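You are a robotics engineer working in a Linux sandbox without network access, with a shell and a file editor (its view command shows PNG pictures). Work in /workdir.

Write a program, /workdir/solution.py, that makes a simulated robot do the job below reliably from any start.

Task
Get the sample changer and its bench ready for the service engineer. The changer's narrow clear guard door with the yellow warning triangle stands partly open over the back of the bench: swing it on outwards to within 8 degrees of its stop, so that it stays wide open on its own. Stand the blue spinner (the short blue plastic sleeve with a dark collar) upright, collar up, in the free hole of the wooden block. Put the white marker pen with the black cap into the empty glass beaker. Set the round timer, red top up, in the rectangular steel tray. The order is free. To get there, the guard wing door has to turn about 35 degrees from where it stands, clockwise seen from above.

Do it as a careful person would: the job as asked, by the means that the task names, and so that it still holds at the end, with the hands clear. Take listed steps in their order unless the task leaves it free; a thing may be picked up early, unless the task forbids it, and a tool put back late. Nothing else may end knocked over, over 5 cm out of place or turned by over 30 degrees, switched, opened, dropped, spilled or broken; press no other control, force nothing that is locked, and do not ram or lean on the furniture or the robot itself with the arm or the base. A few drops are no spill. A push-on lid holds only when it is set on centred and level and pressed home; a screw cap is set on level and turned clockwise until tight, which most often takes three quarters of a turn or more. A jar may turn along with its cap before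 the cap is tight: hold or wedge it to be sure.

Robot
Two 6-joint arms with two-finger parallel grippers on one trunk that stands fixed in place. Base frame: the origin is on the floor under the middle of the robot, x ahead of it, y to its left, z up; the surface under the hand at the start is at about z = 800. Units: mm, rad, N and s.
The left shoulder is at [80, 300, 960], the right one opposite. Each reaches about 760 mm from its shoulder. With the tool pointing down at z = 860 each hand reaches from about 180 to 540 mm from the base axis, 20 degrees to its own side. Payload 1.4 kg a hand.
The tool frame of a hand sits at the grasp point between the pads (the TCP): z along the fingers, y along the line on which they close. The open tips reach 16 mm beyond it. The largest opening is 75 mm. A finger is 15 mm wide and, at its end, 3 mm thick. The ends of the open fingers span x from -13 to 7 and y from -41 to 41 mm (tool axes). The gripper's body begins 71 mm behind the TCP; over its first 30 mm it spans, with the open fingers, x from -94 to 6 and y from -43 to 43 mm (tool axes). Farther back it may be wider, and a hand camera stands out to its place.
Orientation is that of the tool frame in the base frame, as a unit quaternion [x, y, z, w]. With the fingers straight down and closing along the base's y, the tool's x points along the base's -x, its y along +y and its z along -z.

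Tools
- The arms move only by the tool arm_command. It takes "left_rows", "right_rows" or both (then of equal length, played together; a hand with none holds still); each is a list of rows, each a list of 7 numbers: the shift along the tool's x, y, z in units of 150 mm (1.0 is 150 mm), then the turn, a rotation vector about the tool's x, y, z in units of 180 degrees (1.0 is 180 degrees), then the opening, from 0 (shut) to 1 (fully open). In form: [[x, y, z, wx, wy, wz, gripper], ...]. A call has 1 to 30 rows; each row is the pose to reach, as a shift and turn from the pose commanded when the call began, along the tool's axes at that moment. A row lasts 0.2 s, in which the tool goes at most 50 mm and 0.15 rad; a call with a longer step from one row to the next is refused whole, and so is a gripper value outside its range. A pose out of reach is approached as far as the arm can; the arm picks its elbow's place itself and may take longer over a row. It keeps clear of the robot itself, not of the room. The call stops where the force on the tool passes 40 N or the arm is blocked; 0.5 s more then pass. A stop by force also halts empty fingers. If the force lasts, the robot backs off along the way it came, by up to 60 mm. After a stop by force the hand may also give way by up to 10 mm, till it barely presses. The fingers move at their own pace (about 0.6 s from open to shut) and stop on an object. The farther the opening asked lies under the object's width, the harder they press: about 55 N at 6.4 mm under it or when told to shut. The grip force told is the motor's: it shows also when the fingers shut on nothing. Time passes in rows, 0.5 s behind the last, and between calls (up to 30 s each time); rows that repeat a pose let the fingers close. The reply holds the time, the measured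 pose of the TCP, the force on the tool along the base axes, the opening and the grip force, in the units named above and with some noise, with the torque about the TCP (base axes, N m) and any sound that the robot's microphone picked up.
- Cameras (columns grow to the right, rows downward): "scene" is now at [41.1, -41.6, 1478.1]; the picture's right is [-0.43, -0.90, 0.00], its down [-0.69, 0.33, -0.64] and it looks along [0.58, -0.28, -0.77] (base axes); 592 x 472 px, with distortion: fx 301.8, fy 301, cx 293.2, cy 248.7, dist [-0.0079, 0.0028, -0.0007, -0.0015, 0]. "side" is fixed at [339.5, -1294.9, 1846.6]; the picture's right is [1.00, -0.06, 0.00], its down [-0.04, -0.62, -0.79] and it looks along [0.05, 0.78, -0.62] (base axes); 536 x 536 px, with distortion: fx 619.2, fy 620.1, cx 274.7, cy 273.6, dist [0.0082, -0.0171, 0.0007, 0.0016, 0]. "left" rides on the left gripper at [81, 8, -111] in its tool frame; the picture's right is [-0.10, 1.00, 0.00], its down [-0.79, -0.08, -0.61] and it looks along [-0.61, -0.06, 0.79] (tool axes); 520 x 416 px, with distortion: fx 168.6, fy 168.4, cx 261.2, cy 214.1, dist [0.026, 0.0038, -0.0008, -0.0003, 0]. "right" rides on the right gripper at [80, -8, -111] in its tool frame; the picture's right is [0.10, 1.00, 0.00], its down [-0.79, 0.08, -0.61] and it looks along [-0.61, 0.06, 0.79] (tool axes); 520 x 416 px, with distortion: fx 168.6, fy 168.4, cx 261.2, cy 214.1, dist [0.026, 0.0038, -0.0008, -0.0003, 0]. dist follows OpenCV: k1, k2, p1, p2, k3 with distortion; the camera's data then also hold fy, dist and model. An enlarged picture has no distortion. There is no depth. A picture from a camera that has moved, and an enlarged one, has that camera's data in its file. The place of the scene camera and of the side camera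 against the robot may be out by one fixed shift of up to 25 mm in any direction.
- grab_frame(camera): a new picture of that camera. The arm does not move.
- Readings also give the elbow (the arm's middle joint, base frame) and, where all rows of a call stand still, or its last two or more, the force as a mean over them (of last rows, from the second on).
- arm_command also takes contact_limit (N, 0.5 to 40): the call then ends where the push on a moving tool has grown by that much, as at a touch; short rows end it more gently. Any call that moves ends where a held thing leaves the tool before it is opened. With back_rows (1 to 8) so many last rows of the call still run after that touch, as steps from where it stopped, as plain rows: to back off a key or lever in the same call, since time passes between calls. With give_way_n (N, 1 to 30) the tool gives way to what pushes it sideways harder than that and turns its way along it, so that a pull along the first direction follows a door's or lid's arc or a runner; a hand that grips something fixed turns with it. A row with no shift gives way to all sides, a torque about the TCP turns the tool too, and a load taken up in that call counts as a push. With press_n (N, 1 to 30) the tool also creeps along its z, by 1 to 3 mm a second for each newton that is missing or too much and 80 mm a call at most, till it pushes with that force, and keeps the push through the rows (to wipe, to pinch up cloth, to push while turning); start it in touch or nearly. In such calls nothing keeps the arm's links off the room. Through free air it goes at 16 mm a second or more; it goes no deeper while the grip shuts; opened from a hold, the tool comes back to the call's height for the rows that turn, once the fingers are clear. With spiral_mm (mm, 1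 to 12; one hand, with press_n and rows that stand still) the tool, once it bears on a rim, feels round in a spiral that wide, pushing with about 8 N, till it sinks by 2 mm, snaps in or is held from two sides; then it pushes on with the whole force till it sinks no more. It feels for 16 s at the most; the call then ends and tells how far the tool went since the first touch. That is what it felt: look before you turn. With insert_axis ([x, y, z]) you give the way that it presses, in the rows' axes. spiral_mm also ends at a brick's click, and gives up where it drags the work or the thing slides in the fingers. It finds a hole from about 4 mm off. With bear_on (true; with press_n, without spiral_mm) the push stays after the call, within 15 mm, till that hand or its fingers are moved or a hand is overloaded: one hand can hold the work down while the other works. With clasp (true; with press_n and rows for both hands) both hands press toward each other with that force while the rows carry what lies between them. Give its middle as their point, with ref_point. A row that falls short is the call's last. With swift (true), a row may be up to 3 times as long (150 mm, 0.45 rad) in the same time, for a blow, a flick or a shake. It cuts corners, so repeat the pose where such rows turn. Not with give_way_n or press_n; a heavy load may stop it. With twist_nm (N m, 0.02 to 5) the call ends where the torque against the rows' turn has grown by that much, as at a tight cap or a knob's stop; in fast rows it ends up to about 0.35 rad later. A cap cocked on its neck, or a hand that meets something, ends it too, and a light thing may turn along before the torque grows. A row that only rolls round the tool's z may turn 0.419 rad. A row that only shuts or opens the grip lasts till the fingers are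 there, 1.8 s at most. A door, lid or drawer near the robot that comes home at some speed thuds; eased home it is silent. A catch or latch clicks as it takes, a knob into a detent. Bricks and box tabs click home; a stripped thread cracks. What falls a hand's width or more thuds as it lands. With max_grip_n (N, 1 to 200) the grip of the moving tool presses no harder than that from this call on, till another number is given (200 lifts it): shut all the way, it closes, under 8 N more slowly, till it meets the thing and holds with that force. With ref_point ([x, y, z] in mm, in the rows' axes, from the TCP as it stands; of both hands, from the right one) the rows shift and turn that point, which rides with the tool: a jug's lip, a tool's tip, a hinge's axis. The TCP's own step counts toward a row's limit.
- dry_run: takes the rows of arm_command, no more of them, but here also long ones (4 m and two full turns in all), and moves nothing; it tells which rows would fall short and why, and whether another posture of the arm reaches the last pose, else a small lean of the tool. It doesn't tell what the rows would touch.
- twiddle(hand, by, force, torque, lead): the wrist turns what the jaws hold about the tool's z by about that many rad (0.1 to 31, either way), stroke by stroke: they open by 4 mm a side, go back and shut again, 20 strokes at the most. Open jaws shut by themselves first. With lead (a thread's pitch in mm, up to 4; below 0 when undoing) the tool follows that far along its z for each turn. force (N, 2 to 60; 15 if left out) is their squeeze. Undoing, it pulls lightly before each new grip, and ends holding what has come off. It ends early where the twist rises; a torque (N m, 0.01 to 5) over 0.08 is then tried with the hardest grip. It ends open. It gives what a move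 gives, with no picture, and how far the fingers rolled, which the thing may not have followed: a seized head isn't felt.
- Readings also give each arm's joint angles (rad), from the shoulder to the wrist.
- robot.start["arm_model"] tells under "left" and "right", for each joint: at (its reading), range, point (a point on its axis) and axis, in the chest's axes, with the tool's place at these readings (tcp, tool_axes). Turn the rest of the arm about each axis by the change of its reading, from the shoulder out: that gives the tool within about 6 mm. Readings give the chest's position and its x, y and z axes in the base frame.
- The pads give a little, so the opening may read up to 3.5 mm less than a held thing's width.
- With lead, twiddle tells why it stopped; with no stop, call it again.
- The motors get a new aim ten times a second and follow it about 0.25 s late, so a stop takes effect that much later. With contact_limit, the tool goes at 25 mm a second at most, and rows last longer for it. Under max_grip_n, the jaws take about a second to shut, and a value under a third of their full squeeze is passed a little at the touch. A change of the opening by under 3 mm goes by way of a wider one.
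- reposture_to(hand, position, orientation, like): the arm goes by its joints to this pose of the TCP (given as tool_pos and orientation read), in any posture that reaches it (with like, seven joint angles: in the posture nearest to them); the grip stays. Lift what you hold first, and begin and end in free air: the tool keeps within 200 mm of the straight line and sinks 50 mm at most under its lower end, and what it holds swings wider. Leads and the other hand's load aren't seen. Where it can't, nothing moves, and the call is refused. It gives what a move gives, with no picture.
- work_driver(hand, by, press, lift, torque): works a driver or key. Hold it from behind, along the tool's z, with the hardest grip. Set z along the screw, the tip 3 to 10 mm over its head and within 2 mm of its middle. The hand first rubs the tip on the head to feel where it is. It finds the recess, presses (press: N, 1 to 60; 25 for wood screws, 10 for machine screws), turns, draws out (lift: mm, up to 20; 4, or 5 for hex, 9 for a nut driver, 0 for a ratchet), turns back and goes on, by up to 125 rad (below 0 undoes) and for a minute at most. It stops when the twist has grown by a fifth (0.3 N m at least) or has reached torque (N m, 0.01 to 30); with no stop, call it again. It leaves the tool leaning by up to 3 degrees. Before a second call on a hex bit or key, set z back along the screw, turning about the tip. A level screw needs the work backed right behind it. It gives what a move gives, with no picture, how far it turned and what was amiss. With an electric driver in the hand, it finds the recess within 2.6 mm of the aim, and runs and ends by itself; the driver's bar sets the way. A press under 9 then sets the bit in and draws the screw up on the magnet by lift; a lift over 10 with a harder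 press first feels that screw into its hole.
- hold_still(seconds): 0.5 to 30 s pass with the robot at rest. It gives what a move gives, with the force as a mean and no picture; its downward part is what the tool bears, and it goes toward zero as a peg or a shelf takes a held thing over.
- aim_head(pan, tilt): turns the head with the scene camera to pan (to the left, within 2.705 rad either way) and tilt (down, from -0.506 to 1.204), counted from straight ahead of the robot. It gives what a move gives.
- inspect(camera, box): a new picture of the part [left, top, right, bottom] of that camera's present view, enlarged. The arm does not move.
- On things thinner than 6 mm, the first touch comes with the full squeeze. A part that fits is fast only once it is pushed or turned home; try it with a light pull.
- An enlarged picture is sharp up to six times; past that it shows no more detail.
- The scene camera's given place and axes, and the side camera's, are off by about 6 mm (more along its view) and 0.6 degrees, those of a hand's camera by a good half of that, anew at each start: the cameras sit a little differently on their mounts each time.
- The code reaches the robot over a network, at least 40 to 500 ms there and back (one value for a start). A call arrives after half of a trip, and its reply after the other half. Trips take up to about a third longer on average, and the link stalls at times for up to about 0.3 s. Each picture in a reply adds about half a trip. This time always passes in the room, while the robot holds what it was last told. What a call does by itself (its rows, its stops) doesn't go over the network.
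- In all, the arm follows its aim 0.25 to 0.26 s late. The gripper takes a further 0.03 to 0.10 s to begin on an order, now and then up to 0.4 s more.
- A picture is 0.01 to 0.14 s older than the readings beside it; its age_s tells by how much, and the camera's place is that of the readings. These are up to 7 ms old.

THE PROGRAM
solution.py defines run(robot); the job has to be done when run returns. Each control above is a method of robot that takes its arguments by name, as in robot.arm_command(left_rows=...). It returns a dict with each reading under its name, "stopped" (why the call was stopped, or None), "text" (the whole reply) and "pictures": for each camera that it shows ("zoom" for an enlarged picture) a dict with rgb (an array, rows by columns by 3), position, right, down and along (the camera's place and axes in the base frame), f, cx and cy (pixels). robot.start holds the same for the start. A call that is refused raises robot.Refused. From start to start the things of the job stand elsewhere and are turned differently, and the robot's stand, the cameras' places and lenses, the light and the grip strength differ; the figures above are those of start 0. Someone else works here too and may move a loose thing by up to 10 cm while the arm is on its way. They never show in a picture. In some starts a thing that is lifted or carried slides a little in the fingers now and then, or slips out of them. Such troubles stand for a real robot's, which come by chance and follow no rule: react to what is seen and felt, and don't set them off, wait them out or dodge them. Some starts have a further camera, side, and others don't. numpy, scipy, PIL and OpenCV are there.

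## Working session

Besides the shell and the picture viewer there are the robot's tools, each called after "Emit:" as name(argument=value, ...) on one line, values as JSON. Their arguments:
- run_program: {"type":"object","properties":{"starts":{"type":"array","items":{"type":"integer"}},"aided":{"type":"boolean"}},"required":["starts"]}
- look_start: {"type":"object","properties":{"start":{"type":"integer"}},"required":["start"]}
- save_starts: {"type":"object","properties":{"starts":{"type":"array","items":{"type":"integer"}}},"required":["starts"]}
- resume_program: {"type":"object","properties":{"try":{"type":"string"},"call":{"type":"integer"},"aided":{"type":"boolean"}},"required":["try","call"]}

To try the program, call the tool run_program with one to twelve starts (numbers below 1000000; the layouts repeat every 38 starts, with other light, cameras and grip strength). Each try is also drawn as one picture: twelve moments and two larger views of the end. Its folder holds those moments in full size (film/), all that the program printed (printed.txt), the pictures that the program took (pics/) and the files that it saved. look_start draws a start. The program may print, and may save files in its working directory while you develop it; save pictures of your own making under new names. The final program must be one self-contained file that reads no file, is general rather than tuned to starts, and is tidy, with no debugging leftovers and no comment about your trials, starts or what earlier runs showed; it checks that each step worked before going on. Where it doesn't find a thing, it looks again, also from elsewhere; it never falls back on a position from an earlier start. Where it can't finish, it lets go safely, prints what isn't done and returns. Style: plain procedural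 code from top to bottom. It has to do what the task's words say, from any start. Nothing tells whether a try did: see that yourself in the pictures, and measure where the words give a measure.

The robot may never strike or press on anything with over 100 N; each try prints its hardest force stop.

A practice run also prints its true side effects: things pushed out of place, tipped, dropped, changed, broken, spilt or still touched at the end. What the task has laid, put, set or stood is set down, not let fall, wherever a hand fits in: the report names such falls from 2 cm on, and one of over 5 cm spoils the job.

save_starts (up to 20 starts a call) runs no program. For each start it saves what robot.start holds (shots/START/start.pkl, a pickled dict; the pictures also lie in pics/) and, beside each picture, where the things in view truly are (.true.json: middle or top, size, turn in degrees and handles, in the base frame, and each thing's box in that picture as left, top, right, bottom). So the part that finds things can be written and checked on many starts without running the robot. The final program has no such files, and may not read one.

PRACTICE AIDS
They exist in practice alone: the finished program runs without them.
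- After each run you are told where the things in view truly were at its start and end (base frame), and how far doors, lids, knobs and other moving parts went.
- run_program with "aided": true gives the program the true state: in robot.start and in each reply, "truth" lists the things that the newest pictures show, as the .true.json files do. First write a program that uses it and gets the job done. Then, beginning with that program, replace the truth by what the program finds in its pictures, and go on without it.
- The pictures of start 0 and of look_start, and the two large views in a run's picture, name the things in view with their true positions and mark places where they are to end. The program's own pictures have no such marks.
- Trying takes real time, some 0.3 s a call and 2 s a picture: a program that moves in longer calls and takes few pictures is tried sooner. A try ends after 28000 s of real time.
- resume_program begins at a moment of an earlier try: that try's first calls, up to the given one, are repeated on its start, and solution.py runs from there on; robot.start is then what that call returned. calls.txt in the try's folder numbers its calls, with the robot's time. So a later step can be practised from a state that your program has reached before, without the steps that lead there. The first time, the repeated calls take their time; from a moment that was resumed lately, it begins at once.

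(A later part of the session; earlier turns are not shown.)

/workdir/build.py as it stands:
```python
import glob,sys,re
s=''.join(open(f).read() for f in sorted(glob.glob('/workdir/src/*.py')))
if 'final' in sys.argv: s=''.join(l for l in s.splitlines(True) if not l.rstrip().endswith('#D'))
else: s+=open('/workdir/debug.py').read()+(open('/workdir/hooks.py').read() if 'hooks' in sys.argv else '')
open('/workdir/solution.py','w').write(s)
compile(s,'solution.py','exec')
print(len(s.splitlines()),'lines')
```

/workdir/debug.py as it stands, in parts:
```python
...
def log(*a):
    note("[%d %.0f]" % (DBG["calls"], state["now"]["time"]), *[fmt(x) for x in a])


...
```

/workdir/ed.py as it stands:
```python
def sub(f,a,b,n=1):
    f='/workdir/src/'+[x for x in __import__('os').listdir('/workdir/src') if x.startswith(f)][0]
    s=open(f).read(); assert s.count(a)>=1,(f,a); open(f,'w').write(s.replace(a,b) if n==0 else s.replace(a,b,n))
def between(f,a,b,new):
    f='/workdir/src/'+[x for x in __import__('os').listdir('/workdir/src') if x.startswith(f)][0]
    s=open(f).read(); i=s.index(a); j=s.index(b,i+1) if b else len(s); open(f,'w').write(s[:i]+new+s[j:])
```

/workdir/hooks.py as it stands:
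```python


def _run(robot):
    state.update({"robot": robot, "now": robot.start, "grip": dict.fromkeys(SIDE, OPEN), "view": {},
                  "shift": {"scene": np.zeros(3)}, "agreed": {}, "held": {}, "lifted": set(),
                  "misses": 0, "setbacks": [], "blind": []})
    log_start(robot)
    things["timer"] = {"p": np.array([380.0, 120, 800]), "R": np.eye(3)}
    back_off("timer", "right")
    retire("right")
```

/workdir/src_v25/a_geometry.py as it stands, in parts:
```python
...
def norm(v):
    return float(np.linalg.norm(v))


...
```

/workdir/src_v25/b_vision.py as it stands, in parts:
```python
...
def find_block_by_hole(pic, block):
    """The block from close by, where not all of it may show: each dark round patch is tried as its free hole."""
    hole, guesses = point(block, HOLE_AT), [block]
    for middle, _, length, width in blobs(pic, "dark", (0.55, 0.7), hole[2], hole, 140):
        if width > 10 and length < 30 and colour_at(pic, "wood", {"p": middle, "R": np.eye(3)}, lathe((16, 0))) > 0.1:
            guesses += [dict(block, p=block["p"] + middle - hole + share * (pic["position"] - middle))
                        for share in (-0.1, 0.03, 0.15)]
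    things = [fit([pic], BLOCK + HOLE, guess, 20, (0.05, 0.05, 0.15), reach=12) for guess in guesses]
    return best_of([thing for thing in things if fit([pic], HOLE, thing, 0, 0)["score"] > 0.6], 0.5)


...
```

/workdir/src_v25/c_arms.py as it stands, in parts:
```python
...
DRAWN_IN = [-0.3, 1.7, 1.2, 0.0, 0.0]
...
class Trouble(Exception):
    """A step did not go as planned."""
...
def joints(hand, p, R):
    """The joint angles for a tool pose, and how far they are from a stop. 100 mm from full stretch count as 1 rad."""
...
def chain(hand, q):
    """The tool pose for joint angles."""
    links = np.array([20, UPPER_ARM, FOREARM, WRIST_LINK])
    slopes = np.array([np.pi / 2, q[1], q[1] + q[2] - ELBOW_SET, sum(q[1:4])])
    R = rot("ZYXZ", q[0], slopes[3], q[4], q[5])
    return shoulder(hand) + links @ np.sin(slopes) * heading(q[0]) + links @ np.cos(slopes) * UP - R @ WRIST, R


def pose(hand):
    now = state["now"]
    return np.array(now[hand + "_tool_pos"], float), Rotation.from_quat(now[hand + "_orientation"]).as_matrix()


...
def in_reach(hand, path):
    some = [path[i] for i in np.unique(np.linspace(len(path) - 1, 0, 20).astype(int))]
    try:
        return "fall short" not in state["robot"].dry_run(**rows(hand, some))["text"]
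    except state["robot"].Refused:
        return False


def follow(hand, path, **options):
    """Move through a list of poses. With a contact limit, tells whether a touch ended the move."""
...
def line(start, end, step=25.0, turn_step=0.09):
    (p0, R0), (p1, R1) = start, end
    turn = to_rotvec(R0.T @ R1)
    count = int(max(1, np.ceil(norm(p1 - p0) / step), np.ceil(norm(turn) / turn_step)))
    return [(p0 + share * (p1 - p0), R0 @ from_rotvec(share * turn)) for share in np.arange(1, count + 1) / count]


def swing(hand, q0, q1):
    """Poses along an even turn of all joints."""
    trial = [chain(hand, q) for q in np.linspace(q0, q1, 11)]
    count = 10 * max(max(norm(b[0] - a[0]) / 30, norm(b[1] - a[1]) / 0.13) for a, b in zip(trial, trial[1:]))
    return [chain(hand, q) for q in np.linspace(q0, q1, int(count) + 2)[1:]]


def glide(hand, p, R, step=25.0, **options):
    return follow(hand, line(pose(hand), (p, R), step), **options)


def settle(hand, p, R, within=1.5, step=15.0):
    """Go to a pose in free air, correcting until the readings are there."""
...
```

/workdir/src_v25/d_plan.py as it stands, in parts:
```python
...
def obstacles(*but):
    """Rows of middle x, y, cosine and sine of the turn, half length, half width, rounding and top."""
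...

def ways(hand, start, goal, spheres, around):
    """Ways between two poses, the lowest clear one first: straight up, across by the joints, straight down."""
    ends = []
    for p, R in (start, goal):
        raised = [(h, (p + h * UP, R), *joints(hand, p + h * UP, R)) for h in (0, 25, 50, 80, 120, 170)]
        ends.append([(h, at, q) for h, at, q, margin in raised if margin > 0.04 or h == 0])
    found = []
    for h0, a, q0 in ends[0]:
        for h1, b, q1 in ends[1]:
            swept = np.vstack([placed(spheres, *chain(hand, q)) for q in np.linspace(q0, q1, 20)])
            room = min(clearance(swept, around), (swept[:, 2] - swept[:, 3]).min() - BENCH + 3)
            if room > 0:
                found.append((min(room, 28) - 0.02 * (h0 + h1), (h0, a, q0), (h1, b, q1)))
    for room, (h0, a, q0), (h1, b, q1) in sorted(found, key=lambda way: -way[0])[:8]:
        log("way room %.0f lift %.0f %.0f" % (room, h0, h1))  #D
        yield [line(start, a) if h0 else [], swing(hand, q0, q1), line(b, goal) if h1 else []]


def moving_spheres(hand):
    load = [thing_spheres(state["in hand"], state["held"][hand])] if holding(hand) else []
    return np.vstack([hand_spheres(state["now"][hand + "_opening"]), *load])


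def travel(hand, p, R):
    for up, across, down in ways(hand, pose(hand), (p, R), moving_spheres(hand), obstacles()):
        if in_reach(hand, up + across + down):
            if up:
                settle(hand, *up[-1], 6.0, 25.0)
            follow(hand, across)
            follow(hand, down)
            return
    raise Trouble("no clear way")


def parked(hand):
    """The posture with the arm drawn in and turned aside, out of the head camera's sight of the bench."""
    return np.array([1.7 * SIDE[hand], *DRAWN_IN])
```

```bash
cd /workdir; python3 - <<'E'
from ed import *
sub('b','''hole[2], hole, 140):
        if width > 10 and''','''hole[2], hole, 140, thinnest=5):
        if width > 6 and''')
E
awk '{print $1, $2, $4}' runs/039_start1054/calls.txt | sed -n 215,400p | awk '{printf "%s:%s ", $1, substr($3,1,4)} END{print ""}'; cat debug.py
```

```text
215:arm_ 216:insp 217:insp 218:insp 219:insp 220:insp 221:insp 222:insp 223:insp 224:insp 225:insp 226:insp 227:arm_ 228:arm_ 229:dry_ 230:arm_ 231:insp 232:insp 233:insp 234:insp 235:insp 236:insp 237:insp 238:insp 239:arm_ 240:arm_ 241:dry_ 242:arm_ 243:insp 244:insp 245:insp 246:insp 247:insp 248:insp 249:insp 250:insp 251:arm_ 252:arm_ 253:dry_ 254:arm_ 255:insp 256:insp 257:insp 258:insp 259:insp 260:insp 261:insp 262:insp 263:arm_ 264:dry_ 265:arm_ 266:arm_ 267:insp 268:arm_ 269:insp 270:arm_ 271:arm_ 272:insp 273:arm_ 274:arm_ 275:arm_ 276:arm_ 277:grab 278:dry_ 279:dry_ 280:arm_ 281:arm_ 282:arm_ 283:dry_ 284:arm_ 285:arm_ 286:insp 287:insp 288:insp 289:insp 290:insp 291:insp 292:insp 293:insp 294:insp 295:insp 296:insp 297:arm_ 298:arm_ 299:dry_ 300:arm_ 301:insp 302:insp 303:insp 304:insp 305:insp 306:insp 307:insp 308:insp 309:arm_ 310:arm_ 311:dry_ 312:arm_ 313:insp 314:insp 315:insp 316:insp 317:insp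 318:insp 319:insp 320:insp 321:arm_ 322:dry_ 323:arm_ 324:arm_ 325:arm_ 326:insp 327:arm_ 328:insp 329:arm_ 330:arm_ 331:arm_ 332:insp 333:arm_ 334:arm_ 335:arm_ 336:arm_ 337:arm_ 338:arm_ 339:dry_ 340:arm_ 341:arm_ 342:arm_ 343:insp 344:insp 345:insp 346:insp 347:insp 348:insp 349:insp 350:insp 351:insp 352:insp 353:insp 354:arm_ 355:arm_ 356:dry_ 357:arm_ 358:insp 359:insp 360:insp 361:insp 362:insp 363:insp 364:insp 365:insp 366:arm_ 367:dry_ 368:arm_ 369:arm_ 370:arm_ 371:insp 372:arm_ 373:insp 374:arm_ 375:arm_ 376:arm_ 377:insp 378:arm_ 379:arm_ 380:arm_ 381:arm_ 382:arm_ 383:arm_ 384:arm_ 385:grab 386:dry_ 387:arm_ 388:arm_ 389:arm_ 390:arm_ 391:arm_ 392:arm_ 393:dry_ 394:arm_ 395:arm_ 396:arm_ 397:insp 398:insp 399:insp 400:insp 


# ---- development only
import pickle, traceback, builtins
LINES = []


def note(*a):
    LINES.append(" ".join(str(x) for x in a))


def print(*a):
    note("!!", *a); builtins.print(*[str(x)[-600:] if "Traceback" in str(x) else str(x)[:110] for x in a])


DBG = {"pics": [], "truth": {}, "calls": 0}
np.set_printoptions(precision=1, suppress=True, linewidth=220)


def fmt(x):
    if isinstance(x, dict) and "p" in x:
        return "{p %s x %s z %s s %.2f}" % (x["p"], x["R"][:, 0] * 57.3, x["R"][:, 2] * 57.3, x.get("score", 0))
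    if isinstance(x, (float, np.floating)): return "%.2f" % x
    if isinstance(x, (list, tuple)): return "(" + " ".join(fmt(v) for v in x) + ")"
    return str(x)


def log(*a):
    note("[%d %.0f]" % (DBG["calls"], state["now"]["time"]), *[fmt(x) for x in a])


def log_move(hand, part, options, full=False):
    n = state["now"]; p, R = pose(hand)
    note("    #%d mv %s n%d to %s err %s rot %.1f F %s open %.1f %s %s" % (DBG["calls"], hand[0], len(part), part[-1][0], p - part[-1][0], 57.3 * norm(to_rotvec(R.T @ part[-1][1])),
          np.array(n[hand + "_ft_force"]), n[hand + "_opening"], options or "", n["stopped"] or ""))
    extra = [l for l in n["text"].split("\n") if not l.startswith(("left_", "right_", "chest", "time", "head")) and "joints allow" not in l]
    if extra: note("       ", extra)


def log_pic(pic, camera, shift):
    DBG["pics"].append(dict(call=DBG["calls"], camera=camera, shift=shift, pose=None if camera == "scene" else pose(camera), things=dict(things), held=(state.get("in hand"), state["held"].get(camera)), truth=dict(DBG["truth"])))


NAMES = {"timer": "kitchen timer", "tipped timer": "kitchen timer", "tray": "parts tray", "spinner": "spare spinner", "pen": "marker pen", "beaker": "lab beaker"}


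def log_things(names):
    for n in names:
        t = DBG["truth"].get(NAMES.get(n)); c = things.get(n)
        log("seen", n, c, "err", None if not (t and c) else (middle_of(n, c) - t["centre"])[:2])


def log_grasp(name, hand):
    t = DBG["truth"].get(NAMES[name])
    log("grasp", name, pose(hand)[0], "truth", t and t["centre"])


def log_extra(hand):
    grab(hand)


def log_insert(hand):
    t = DBG["truth"].get("spare spinner"); h = DBG["truth"].get("free spinner block hole")
    if t and h: log("truth spinner", np.array(t["centre"]) - h["top"], t["tilt"], t["yaw"], t["foot_top_z"])


class Spy:
    def __init__(self, robot): self.r = robot; self.Refused = robot.Refused; self.start = robot.start
    def __getattr__(self, k):
        def call(**a):
            DBG["calls"] += 1
            r = getattr(self.r, k)(**a)
            for t in r.get("truth") or []: DBG["truth"][t["name"]] = t
            if k == "dry_run" and "fall short" in r["text"]: note("    dry:", r["text"][:300])
            return r
        return call


def log_start(robot):
    DBG.update(pics=[], truth={t["name"]: t for t in robot.start.get("truth") or []}, calls=0)
    state["robot"] = Spy(robot)


_run = run


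def run(robot):
    try:
        _run(robot)
    except Exception:
        print(traceback.format_exc())
    pickle.dump(DBG["pics"], open("dbg.pkl", "wb"))
    open("log.txt", "w").write("\n".join(LINES) + "\n"); LINES.clear()


_run2 = run


def run(robot):
    if "left" not in robot.start.get("pictures", {}):
        class Late:
            def __getattr__(self, k): return getattr(robot, k)
        late = Late(); now = robot.hold_still(seconds=0.5)
        late.start = dict(now, pictures={c: robot.grab_frame(camera=c)["pictures"][c] for c in ("left", "right", "scene")})
        return _run2(late)
    _run2(robot)
```

```bash
cd /workdir; python3 build.py
```

```text
1617 lines
```

Emit:
resume_program(try="039_start1054", call=215, aided=false)

```text
start 1054: the program ran to its end; ended at 573 s after 270 calls; force stops 0; side effects: none; picture: runs/040_start1054/film.png
truly, at the start (base frame, mm): guard wing door middle [761.0, -8.0, 1194.0], turned to 65.0 degrees (shut 0.0, open 100.0); spare spinner middle [313.0, 51.0, 811.0], turned -90.0 degrees; free spinner block hole top [520.0, -40.0, 806.0], turned -90.0 degrees; marker pen middle [270.0, 170.0, 809.0], turned -90.0 degrees; lab beaker middle [394.0, 305.0, 847.0], turned 23.0 degrees; kitchen timer middle [374.0, -153.0, 817.0], turned -92.0 degrees; parts tray middle [280.0, -340.0, 812.0], turned 35.0 degrees; dial middle [374.0, -153.0, 848.0], turned to 0.0 degrees (shut 0.0, open 355.0); filled yellow-capped tube middle [505.0, 330.0, 895.0], turned -90.0 degrees; empty white-capped tube middle [505.0, 298.0, 895.0], turned -90.0 degrees; filled green-capped tube middle [505.0, 362.0, 895.0], turned -90.0 degrees; empty blue-capped tube middle [505.0, 266.0, 895.0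], turned -90.0 degrees; tube rack middle [505.0, 330.0, 835.0], turned -90.0 degrees; filled blue-capped tube middle [505.0, 394.0, 895.0], turned -90.0 degrees; filled red-capped tube middle [505.0, 426.0, 895.0], turned -90.0 degrees; top bench drawer middle [391.0, 240.0, 648.0], slid to 0.0 (shut 0.0, open 380.0)
truly, at the end (base frame, mm): guard wing door middle [709.0, 43.0, 1194.0], turned to 100.0 degrees (shut 0.0, open 100.0); spare spinner middle [519.0, -40.0, 843.0], turned 50.0 degrees; free spinner block hole top [519.0, -40.0, 806.0], turned -90.0 degrees; marker pen middle [369.0, 383.0, 869.0], turned 27.0 degrees; lab beaker middle [358.0, 375.0, 847.0], turned 22.0 degrees; kitchen timer middle [292.0, -339.0, 821.0], turned -160.0 degrees; parts tray middle [280.0, -340.0, 812.0], turned 35.0 degrees; dial middle [292.0, -339.0, 852.0], turned to -0.0 degrees (shut 0.0, open 355.0)
truly, parts that move: guard wing door turns from 0 (shut) to 100 (open) degrees: 65 at the start, 65 to 100 on the way, 100 at the end; dial turns from 0 (shut) to 355 (open) degrees: 0 at the start, 0 to 0 on the way, -0 at the end; top bench drawer slides from 0 (shut) to 380 (open) mm: 0 at the start, 0 to 0 on the way, 0 at the end; mixer switch turns from -12 (shut) to 12 (open) degrees: -12 at the start, -12 to -12 on the way, -12 at the end; rubber mixer cup slides from 0 (shut) to 4 (open) mm: -0 at the start, -0 to -0 on the way, -0 at the end
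spinner: no clear way
spinner: no clear way
All done.
```

```bash
cd /workdir; grep -v '^    #' runs/040_start1054/log.txt | cut -c1-230 | head -70
```

```text
[0 270] mount left [0. 0. 0.] 0.00
[0 270] mount right [-2.3 -0.5  8.1] 0.62
    dry: left hand would fall short: row 5 (row 5: joint 4 at its end (1 is at the shoulder); short by 23.0 mm and 0.0 rad; no clear posture reaches the last pose from here; it does with the tool turned by [0.157, 0.175, 0.087] ra
    dry: left hand would fall short: row 7 (row 7: joint 4 at its end (1 is at the shoulder); short by 22.0 mm and 0.0 rad; no clear posture reaches the last pose from here; it does with the tool turned by [0.157, 0.175, 0.087] ra
    dry: left hand would fall short: row 7 (row 7: joint 4 at its end (1 is at the shoulder); short by 22.0 mm and 0.0 rad; no clear posture reaches the last pose from here; it does with the tool turned by [0.157, 0.175, 0.087] ra
    dry: left hand would fall short: row 7, 8 (row 7: joint 4 at its end (1 is at the shoulder); short by 4.0 mm and 0.0 rad; no clear posture reaches the last pose from here; it does with the tool turned by [0.157, 0.175, 0.087] 
    dry: right hand would fall short: row 4, 5 (row 4: joint 4 at its end (1 is at the shoulder); short by 5.0 mm and 0.0 rad; no clear posture reaches the last pose from here; it does with the tool turned by [-0.209, -0.14, 0.087
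    dry: right hand would fall short: row 6 (row 6: joint 4 at its end (1 is at the shoulder); short by 23.0 mm and 0.0 rad; no clear posture reaches the last pose from here; it does with the tool turned by [-0.209, -0.14, 0.087] 
    dry: right hand would fall short: row 6, 7 (row 6: joint 4 at its end (1 is at the shoulder); short by 4.0 mm and 0.0 rad; no clear posture reaches the last pose from here; it does with the tool turned by [-0.209, -0.14, 0.087
    dry: right hand would fall short: row 8, 9 (row 8: joint 4 at its end (1 is at the shoulder); short by 7.0 mm and 0.0 rad; no clear posture reaches the last pose from here; it does with the tool turned by [-0.209, -0.14, 0.087
[15 276] row {p [526.8  57.7 800. ] x [ -1.  -57.3  -0. ] z [-0.  -0.  57.3] s 0.86}
[23 276] seen timer {p [ 296.6 -329.5  800. ] x [57.  -5.8  0. ] z [-0.   0.  57.3] s 0.97} err None
[23 276] seen tray {p [ 282.8 -328.3  800. ] x [47.  32.7  0. ] z [ 0.   0.  57.3] s 0.85} err None
[23 276] seen spinner {p [442.2  91.  808. ] x [ -2.2  -4.7 -57.1] z [-24.4 -51.6   5.2] s 0.83} err None
[23 276] seen pen {p [280.7 249.  809. ] x [  0.    0.  -57.3] z [ -0.6 -57.3  -0. ] s 0.68} err None
[23 276] seen beaker {p [368.1 384.9 800. ] x [57.3  0.8  0. ] z [-0.   0.  57.3] s 0.74} err None
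[24 276] seen tray {p [ 282.8 -328.3  800. ] x [47.  32.7  0. ] z [ 0.   0.  57.3] s 0.84} err None
[25 276] seen timer {p [ 296.6 -329.5  800. ] x [56.9 -7.2  0. ] z [-0.   0.  57.3] s 0.97} err None
[26 276] seen block {p [526.9  57.7 800. ] x [ -1.  -57.3  -0. ] z [-0.  -0.  57.3] s 0.86} err None
[28 276] seen spinner {p [442.2  91.  808. ] x [ -2.2  -4.7 -57.1] z [-24.3 -51.6   5.2] s 0.87} err None
[29 276] seen beaker {p [366.6 382.6 800. ] x [57.3 -2.2  0. ] z [-0.  -0.  57.3] s 0.68} err None
[31 276] seen pen {p [280.7 249.  809. ] x [  0.    0.  -57.3] z [ -0.6 -57.3  -0. ] s 0.68} err None
[31 276] plan (0.64 spinner left (0.00 0.00 0.00 0) {p [318.1  85.4 808. ] x [  2.9  -4.2 -57.1] z [ 32.5 -46.9   5.2] s 0.87})
[32 284] way room 5 lift 50 50
[38 296] far spinner {p [416.4  92.1 797.1] x [ -2.   -4.9 -57.1] z [-21.8 -52.7   5.3] s 0.97} shift [-22.8  -0.2  -0. ]
[38 296] way room 7 lift 50 50
[44 307] seen spinner {p [442.2  91.1 808. ] x [ -2.2  -4.7 -57.1] z [-24.3 -51.6   5.2] s 0.90} err None
[45 307] seen tray {p [ 260.  -328.6  800. ] x [47.  32.7  0. ] z [ 0.   0.  57.3] s 0.84} err None
[46 307] seen timer {p [ 273.8 -329.7  800. ] x [56.9 -6.6  0. ] z [-0.   0.  57.3] s 0.97} err None
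[47 307] seen block {p [504.   57.4 800. ] x [ -1.  -57.3  -0. ] z [-0.  -0.  57.3] s 0.85} err None
[49 307] seen spinner {p [419.4  90.8 808. ] x [ -2.2  -4.7 -57.1] z [-24.4 -51.6   5.2] s 0.88} err None
[50 307] seen beaker {p [345.3 384.7 800. ] x [57.3  1.7  0. ] z [-0.  -0.  57.3] s 0.73} err None
[52 307] seen pen {p [258.  248.8 809. ] x [  0.    0.  -57.3] z [ -0.6 -57.3  -0. ] s 0.68} err None
[52 307] plan (0.64 spinner left (0.00 0.00 0.00 0) {p [295.4  85.2 808. ] x [  2.9  -4.2 -57.1] z [ 32.5 -46.9   5.2] s 0.88})
!! spinner: no clear way
[54 313] way room 28 lift 0 0
[57 314] seen tray {p [ 260.  -328.6  800. ] x [47.  32.7  0. ] z [ 0.   0.  57.3] s 0.84} err None
[58 314] seen timer {p [ 273.8 -329.7  800. ] x [56.9 -6.4  0. ] z [-0.   0.  57.3] s 0.97} err None
[59 314] seen block {p [503.9  57.4 800. ] x [ -1.  -57.3  -0. ] z [-0.  -0.  57.3] s 0.86} err None
[61 314] seen spinner {p [419.4  90.8 808. ] x [ -2.2  -4.7 -57.1] z [-24.3 -51.6   5.2] s 0.88} err None
[62 314] seen beaker {p [343.8 382.4 800. ] x [57.3 -0.4  0. ] z [-0.  -0.  57.3] s 0.65} err None
[64 314] seen pen {p [258.  248.8 809. ] x [  0.    0.  -57.3] z [ -0.6 -57.3  -0. ] s 0.68} err None
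[64 314] plan (0.63 spinner left (0.00 0.30 0.00 0) {p [422.1  77.3 808. ] x [ -3.7  -3.6 -57.1] z [-40.5 -40.2   5.2] s 0.88})
!! spinner: no clear way
[66 320] way room 28 lift 0 0
[69 321] seen tray {p [ 260.  -328.6  800. ] x [47.  32.7  0. ] z [ 0.   0.  57.3] s 0.84} err None
[70 321] seen timer {p [ 273.8 -329.7  800. ] x [57. -6.  0.] z [-0.   0.  57.3] s 0.98} err None
[71 321] seen block {p [504.   57.4 800. ] x [ -1.  -57.3  -0. ] z [-0.  -0.  57.3] s 0.86} err None
[73 321] seen spinner {p [419.4  90.8 808. ] x [ -2.2  -4.7 -57.1] z [-24.3 -51.6   5.2] s 0.87} err None
[74 321] seen beaker {p [345.3 384.7 800. ] x [57.3  1.6  0. ] z [-0.  -0.  57.3] s 0.74} err None
[76 321] seen pen {p [258.  248.8 809. ] x [  0.    0.  -57.3] z [ -0.6 -57.3  -0. ] s 0.68} err None
[76 321] plan (0.57 spinner right (3.14 -0.30 0.00 0) {p [422.1  77.3 808. ] x [ -3.7  -3.6 -57.1] z [-40.5 -40.2   5.2] s 0.87})
[77 326] way room 27 lift 0 50
[82 336] far spinner {p [435.7 107.4 819.5] x [ -1.7  -3.8 -57.1] z [-23.2 -52.2   4.2] s 0.70} shift [ 6.2 15.8  0. ]
[82 336] way room 27 lift 50 0
[87 347] seen spinner {p [430.8  91.  808. ] x [ -2.2  -4.7 -57.1] z [-24.3 -51.6   5.2] s 0.90} err None
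[88 347] seen tray {p [ 277.6 -312.7  800. ] x [47.  32.7  0. ] z [ 0.   0.  57.3] s 0.84} err None
[89 347] seen timer {p [ 291.4 -313.9  800. ] x [57. -6.  0.] z [-0.   0.  57.3] s 0.98} err None
[90 347] seen block {p [521.7  73.3 800. ] x [ -1.  -57.3  -0. ] z [-0.  -0.  57.3] s 0.86} err None
[92 347] seen spinner {p [436.8 106.6 808. ] x [ -2.2  -4.7 -57.1] z [-24.4 -51.6   5.2] s 0.85} err None
[93 347] seen beaker {p [361.4 398.2 800. ] x [57.3  0.1  0. ] z [-0.  -0.  57.3] s 0.65} err None
[95 347] seen pen {p [275.6 264.7 809. ] x [  0.    0.  -57.3] z [ -0.6 -57.3  -0. ] s 0.68} err None
[95 347] plan (0.56 spinner right (3.14 -0.30 0.00 0) {p [439.7  93.  808. ] x [ -3.7  -3.6 -57.1] z [-40.5 -40.2   5.2] s 0.85})
[96 352] way room 28 lift 0 25
[101 362] far spinner {p [438.1 115.2 818.4] x [ -2.1  -4.7 -57.1] z [-22.9 -52.3   5.1] s 0.77} shift [3.  7.9 0. ]
[104 365] near spinner {p [433.2 109.6 821.4] x [ -1.9  -4.4 -57.1] z [-22.6 -52.4   4.8] s 0.73} [-4.5 -5.8  2.6]
[108 368] near spinner {p [432.8 108.3 822.9] x [ -1.7  -4.  -57.1] z [-22.7 -52.4   4.4] s 0.70} [-0.6 -1.3  1.1]
[110 370] grasp spinner [406.4  46.3 834.7] truth None
[114 374] in hand spinner [ 2.4 -0.   6.2] 68.33 -> [ 4.   0.2 17.4] [76.8  0.1] (0.63 0.65)
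[114 374] way room 28 lift 0 0
```

```bash
cd /workdir; python3 - <<'E'
from ed import *
between('c','def swing(hand, q0, q1):','def glide(','''def postures(q0, q1, count, bow):
    """Joint angles along an even turn of all joints. Halfway, the arm is drawn in by the share bow."""
    q = np.linspace(q0, q1, count)
    q[:, 1:] += bow * np.sin(np.linspace(0, np.pi, count))[:, None] * (DRAWN_IN - q[:, 1:])
    return q


def swing(hand, q0, q1, bow=0.0):
    trial = [chain(hand, q) for q in postures(q0, q1, 11, bow)]
    count = 10 * max(max(norm(b[0] - a[0]) / 30, norm(b[1] - a[1]) / 0.13) for a, b in zip(trial, trial[1:]))
    return [chain(hand, q) for q in postures(q0, q1, int(count) + 2, bow)[1:]]


''')
sub('d','def ways(hand, start, goal, spheres, around):','def ways(hand, start, goal, spheres, around, bow):')
sub('d','for q in np.linspace(q0, q1, 20)])','for q in postures(q0, q1, 20, bow)])')
sub('d','swing(hand, q0, q1), line(b, goal)','swing(hand, q0, q1, bow), line(b, goal)')
sub('d','''log("way room %.0f lift %.0f %.0f" % (room, h0, h1))''','''log("way room %.0f lift %.0f %.0f bow %.1f" % (room, h0, h1, bow))''')
between('d','def travel(hand, p, R):','def parked(','''def travel(hand, p, R):
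    for bow in (0.0, 0.5):
        for up, across, down in ways(hand, pose(hand), (p, R), moving_spheres(hand), obstacles(), bow):
            if in_reach(hand, up + across + down):
                if up:
                    settle(hand, *up[-1], 6.0, 25.0)
                follow(hand, across)
                follow(hand, down)
                return
    raise Trouble("no clear way")


''')
E
cat ed.py; grep -n 'def glide\|def parked\|def swing\|def postures' src/*.py; sed -n '/^def postures/,/^def settle/p' src/c_arms.py; python3 build.py
```

```text
def sub(f,a,b,n=1):
    f='/workdir/src/'+[x for x in __import__('os').listdir('/workdir/src') if x.startswith(f)][0]
    s=open(f).read(); assert s.count(a)>=1,(f,a); open(f,'w').write(s.replace(a,b) if n==0 else s.replace(a,b,n))
def between(f,a,b,new):
    f='/workdir/src/'+[x for x in __import__('os').listdir('/workdir/src') if x.startswith(f)][0]
    s=open(f).read(); i=s.index(a); j=s.index(b,i+1) if b else len(s); open(f,'w').write(s[:i]+new+s[j:])
src/c_arms.py:110:def postures(q0, q1, count, bow):
src/c_arms.py:117:def swing(hand, q0, q1, bow=0.0):
src/c_arms.py:123:def glide(hand, p, R, step=25.0, **options):
src/d_plan.py:212:def parked(hand):
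def postures(q0, q1, count, bow):
    """Joint angles along an even turn of all joints. Halfway, the arm is drawn in by the share bow."""
    q = np.linspace(q0, q1, count)
    q[:, 1:] += bow * np.sin(np.linspace(0, np.pi, count))[:, None] * (DRAWN_IN - q[:, 1:])
    return q


def swing(hand, q0, q1, bow=0.0):
    trial = [chain(hand, q) for q in postures(q0, q1, 11, bow)]
    count = 10 * max(max(norm(b[0] - a[0]) / 30, norm(b[1] - a[1]) / 0.13) for a, b in zip(trial, trial[1:]))
    return [chain(hand, q) for q in postures(q0, q1, int(count) + 2, bow)[1:]]


def glide(hand, p, R, step=25.0, **options):
    return follow(hand, line(pose(hand), (p, R), step), **options)


def settle(hand, p, R, within=1.5, step=15.0):
1624 lines
```

Emit:
resume_program(try="039_start1054", call=215, aided=false)

```text
start 1054: the program ran to its end; ended at 534 s after 223 calls; force stops 0; side effects: none; picture: runs/041_start1054/film.png
truly, at the start (base frame, mm): guard wing door middle [761.0, -8.0, 1194.0], turned to 65.0 degrees (shut 0.0, open 100.0); spare spinner middle [313.0, 51.0, 811.0], turned -90.0 degrees; free spinner block hole top [520.0, -40.0, 806.0], turned -90.0 degrees; marker pen middle [270.0, 170.0, 809.0], turned -90.0 degrees; lab beaker middle [394.0, 305.0, 847.0], turned 23.0 degrees; kitchen timer middle [374.0, -153.0, 817.0], turned -92.0 degrees; parts tray middle [280.0, -340.0, 812.0], turned 35.0 degrees; dial middle [374.0, -153.0, 848.0], turned to 0.0 degrees (shut 0.0, open 355.0); filled yellow-capped tube middle [505.0, 330.0, 895.0], turned -90.0 degrees; empty white-capped tube middle [505.0, 298.0, 895.0], turned -90.0 degrees; filled green-capped tube middle [505.0, 362.0, 895.0], turned -90.0 degrees;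 empty blue-capped tube middle [505.0, 266.0, 895.0], turned -90.0 degrees; tube rack middle [505.0, 330.0, 835.0], turned -90.0 degrees; filled blue-capped tube middle [505.0, 394.0, 895.0], turned -90.0 degrees; filled red-capped tube middle [505.0, 426.0, 895.0], turned -90.0 degrees; top bench drawer middle [391.0, 240.0, 648.0], slid to 0.0 (shut 0.0, open 380.0)
truly, at the end (base frame, mm): guard wing door middle [709.0, 43.0, 1194.0], turned to 100.0 degrees (shut 0.0, open 100.0); spare spinner middle [530.0, -35.0, 843.0], turned 85.0 degrees; free spinner block hole top [530.0, -36.0, 806.0], turned -87.0 degrees; marker pen middle [372.0, 380.0, 869.0], turned 17.0 degrees; lab beaker middle [358.0, 375.0, 847.0], turned 23.0 degrees; kitchen timer middle [292.0, -339.0, 821.0], turned -160.0 degrees; parts tray middle [280.0, -340.0, 812.0], turned 35.0 degrees; dial middle [292.0, -339.0, 852.0], turned to -0.0 degrees (shut 0.0, open 355.0)
truly, parts that move: guard wing door turns from 0 (shut) to 100 (open) degrees: 65 at the start, 65 to 100 on the way, 100 at the end; dial turns from 0 (shut) to 355 (open) degrees: 0 at the start, 0 to 0 on the way, -0 at the end; top bench drawer slides from 0 (shut) to 380 (open) mm: 0 at the start, 0 to 0 on the way, 0 at the end; mixer switch turns from -12 (shut) to 12 (open) degrees: -12 at the start, -12 to -12 on the way, -12 at the end; rubber mixer cup slides from 0 (shut) to 4 (open) mm: -0 at the start, -0 to -0 on the way, -0 at the end
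All done.
```

```bash
cd /workdir; grep -v '^    #\|\] seen \|dry:' runs/041_start1054/log.txt | cut -c1-200 | head -70
```

```text
[0 270] mount left [0. 0. 0.] 0.00
[0 270] mount right [-2.5 -0.4  8.1] 0.62
[15 276] row {p [526.5  57.6 800. ] x [ -1.  -57.3  -0. ] z [-0.  -0.  57.3] s 0.85}
[31 276] plan (0.64 spinner left (0.00 0.00 0.00 0) {p [317.9  85.4 808. ] x [  2.9  -4.2 -57.1] z [ 32.5 -46.9   5.2] s 0.90})
[32 284] way room 5 lift 50 50 bow 0.0
[38 295] far spinner {p [415.6  90.3 796.9] x [ -2.1  -4.9 -57.1] z [-22.1 -52.6   5.3] s 0.97} shift [-23.7  -1.9  -0. ]
[38 295] way room 5 lift 50 50 bow 0.0
[52 307] plan (0.64 spinner left (0.00 0.00 0.00 0) {p [294.4  83.6 808. ] x [  2.9  -4.2 -57.1] z [ 32.5 -46.9   5.2] s 0.90})
[53 312] way room 28 lift 0 0 bow 0.5
[58 326] far spinner {p [419.1  99.  795.6] x [ -2.2  -4.7 -57.1] z [-21.5 -52.8   5.2] s 1.00} shift [ 4.   8.4 -0. ]
[63 330] near spinner {p [425.6  98.9 796.8] x [ -2.2  -4.9 -57. ] z [-21.2 -52.9   5.4] s 1.00} [ 6.9 -0.2  1.5]
[65 331] near spinner {p [426.5  98.8 796.9] x [ -2.4  -5.4 -57. ] z [-21.2 -52.9   5.9] s 1.00} [ 0.9 -0.1  0.6]
[71 336] grasp spinner [402.4  35.4 812.7] truth None
[75 340] in hand spinner [ 0.2 -0.   8.9] -84.22 -> [-1.4 -0.3  4.5] [-49.7  -1. ] (0.38 0.47)
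[75 340] way room 28 lift 25 0 bow 0.0
        ["stopped in row 9 (left hand): the force on the tool changed by as much as was asked; the commanded pose now lies on the row's line, as far along as the tool got"]
[85 364] way room 26 lift 80 0 bow 0.0
[97 373] plan (1.13 spinner right (0.00 0.52 0.00 0) None)
[98 377] way room 28 lift 0 0 bow 0.0
[102 386] far spinner {p [301.2 120.1 821.9] x [  1.9  -2.8 -57.2] z [ 29.4 -49.1   3.4] s 1.00} shift [2.6 7.2 0. ]
[104 388] near spinner {p [297.5 117.3 821.1] x [  1.5  -2.3 -57.2] z [ 29.4 -49.1   2.8] s 0.98} [-3.6 -2.8 -1.5]
[108 390] near spinner {p [298.1 116.  822. ] x [  1.5  -2.3 -57.2] z [ 29.3 -49.2   2.8] s 1.00} [ 0.4 -1.4  0.8]
[110 393] grasp spinner [331.2  57.4 830.8] truth None
[114 396] in hand spinner [-3.3  0.   4.5] -57.31 -> [-4.6  0.2  6. ] [-58.7   0.2] (1.00 1.00)
[114 396] placing 1.16 45.00 45 53.55
[115 396] way room 28 lift 0 0 bow 0.0
[119 403] in hand spinner [-4.6  0.2  6. ] -58.65 -> [-4.2 -0.1  4.1] [-59.   -0.3] (0.95 0.95)
[119 403] confirm block ([ 7.9 -5.5 34.3] [-5.3 -3.1 57. ] 0.89)
[122 406] in hand spinner [-4.2 -0.1  4.1] -59.00 -> [-4.1  0.4  2.4] [-58.7   0.3] (0.95 0.95)
[122 406] hole [520.1 -30.  883.8] 1.00 gap [ 2.1  3.7 42.4] [-0.2 -0.7]
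[124 407] in hand spinner [-4.1  0.4  2.4] -58.69 -> [-3.7  0.4  2. ] [-58.3   0.2] (0.93 0.93)
[124 407] hole [519.  -30.1 883.4] 1.00 gap [-2.1  4.9 37.4] [ 0.2 -1.3]
[126 409] in hand spinner [-3.7  0.4  2. ] -58.29 -> [-3.7  0.4  2.1] [-58.3   0.1] (0.88 0.88)
[126 409] hole [517.5 -30.6 883.2] 1.00 gap [-1.   1.1 20.7] [ 0.3 -1.2]
[128 410] in hand spinner [-3.7  0.4  2.1] -58.30 -> [-3.8  0.4  1.8] [-58.2   0.1] (0.88 0.88)
[128 410] hole [516.6 -31.1 883.4] 1.00 gap [-0.8  0.5 13.9] [ 0.3 -1.3]
[130 411] in hand spinner [-3.8  0.4  1.8] -58.25 -> [-4.   0.2  2.3] [-58.4   0. ] (0.87 0.87)
[130 411] hole [516.4 -31.4 883.2] 1.00 gap [-0.6  0.1  9. ] [ 0.2 -1.1]
[132 413] in hand spinner [-4.   0.2  2.3] -58.37 -> [-4.   0.4  2.5] [-58.7   0.2] (0.87 0.87)
[132 413] hole [516.4 -32.1 883. ] 0.88 gap [-0.6  0.2  4.8] [ 0.1 -1.1]
[133 419] depth 52.14
[137 424] way room 28 lift 25 0 bow 0.0
[148 433] plan (-0.37 pen left (0.00 0.52 0.00 0) None)
[149 437] way room 28 lift 0 0 bow 0.0
[153 446] far pen {p [253.1 256.3 806.2] x [ -0.    0.7 -57.3] z [  2.3 -57.2  -0.7] s 0.68} shift [-1.9  1.1 -0. ]
[155 447] near pen {p [258.4 256.3 813. ] x [ -0.2   2.5 -57.2] z [  3.2 -57.2  -2.5] s 0.83} [7.1 0.1 3.2]
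[157 448] near pen {p [258.9 256.4 813.3] x [ -0.1   2.5 -57.2] z [  3.5 -57.1  -2.5] s 0.83} [1.1 0.1 0.3]
[163 454] grasp pen [267.9 136.5 821.6] truth None
[167 458] in hand pen [-4.6 -0.  12.8] -63.01 -> [-5.3 -1.6 12.3] [-63.6   0.7] (0.86 0.86)
[167 458] placing 1.17 -22.50 70 49.32
[168 458] way room 28 lift 0 0 bow 0.0
[171 464] in hand pen [-5.3 -1.6 12.3] -63.61 -> [-4.7 -1.7  9.1] [-61.9   1. ] (0.81 0.81)
[171 464] confirm beaker ([ 24.5 -48.8   2.7] [-0.1  0.8 57.3] 0.43)
[171 464] placing 1.18 45.00 70 49.32
[172 464] way room 28 lift 0 0 bow 0.0
[175 469] in hand pen [-4.7 -1.7  9.1] -61.89 -> [-6.5 -1.8 11.5] [-62.2   0.6] (0.80 0.80)
[175 469] confirm beaker ([-22.   30.3 -24. ] [ 2.3  0.6 57.3] 0.65)
[175 469] placing 1.17 52.50 70 49.32
[176 469] way room 28 lift 0 0 bow 0.0
[179 471] in hand pen [-6.5 -1.8 11.5] -62.24 -> [-4.6 -1.9  7.2] [-60.1   0.5] (0.81 0.81)
[179 471] confirm beaker ([ -4.4  -2.9 -21.4] [ 2.3  0.5 57.3] 0.62)
[183 483] depth 82.07
[186 486] way room 28 lift 0 0 bow 0.0
[195 490] door {p [815.9 116.8   0. ] x [-31.2 -48.1   0. ] z [ 0.   0.  57.3] s 0.84}
[195 490] door 24.00 0.36
[196 494] way room 28 lift 0 0 bow 0.0
[207 521] way room 28 lift 0 0 bow 0.0
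[211 531] door {p [812.9 118.3   0. ] x [-52.7 -22.4   0. ] z [ 0.   0.  57.3] s 0.81} 34.00
!! All done.
```

```bash
cd /workdir; python3 build.py final; cp -r src src_v26; cp solution.py final_v26.py; awk 'length>120' solution.py; grep -n ' log(\|log_\|#D\|pickle\|open(' solution.py
```

```text
1495 lines
```

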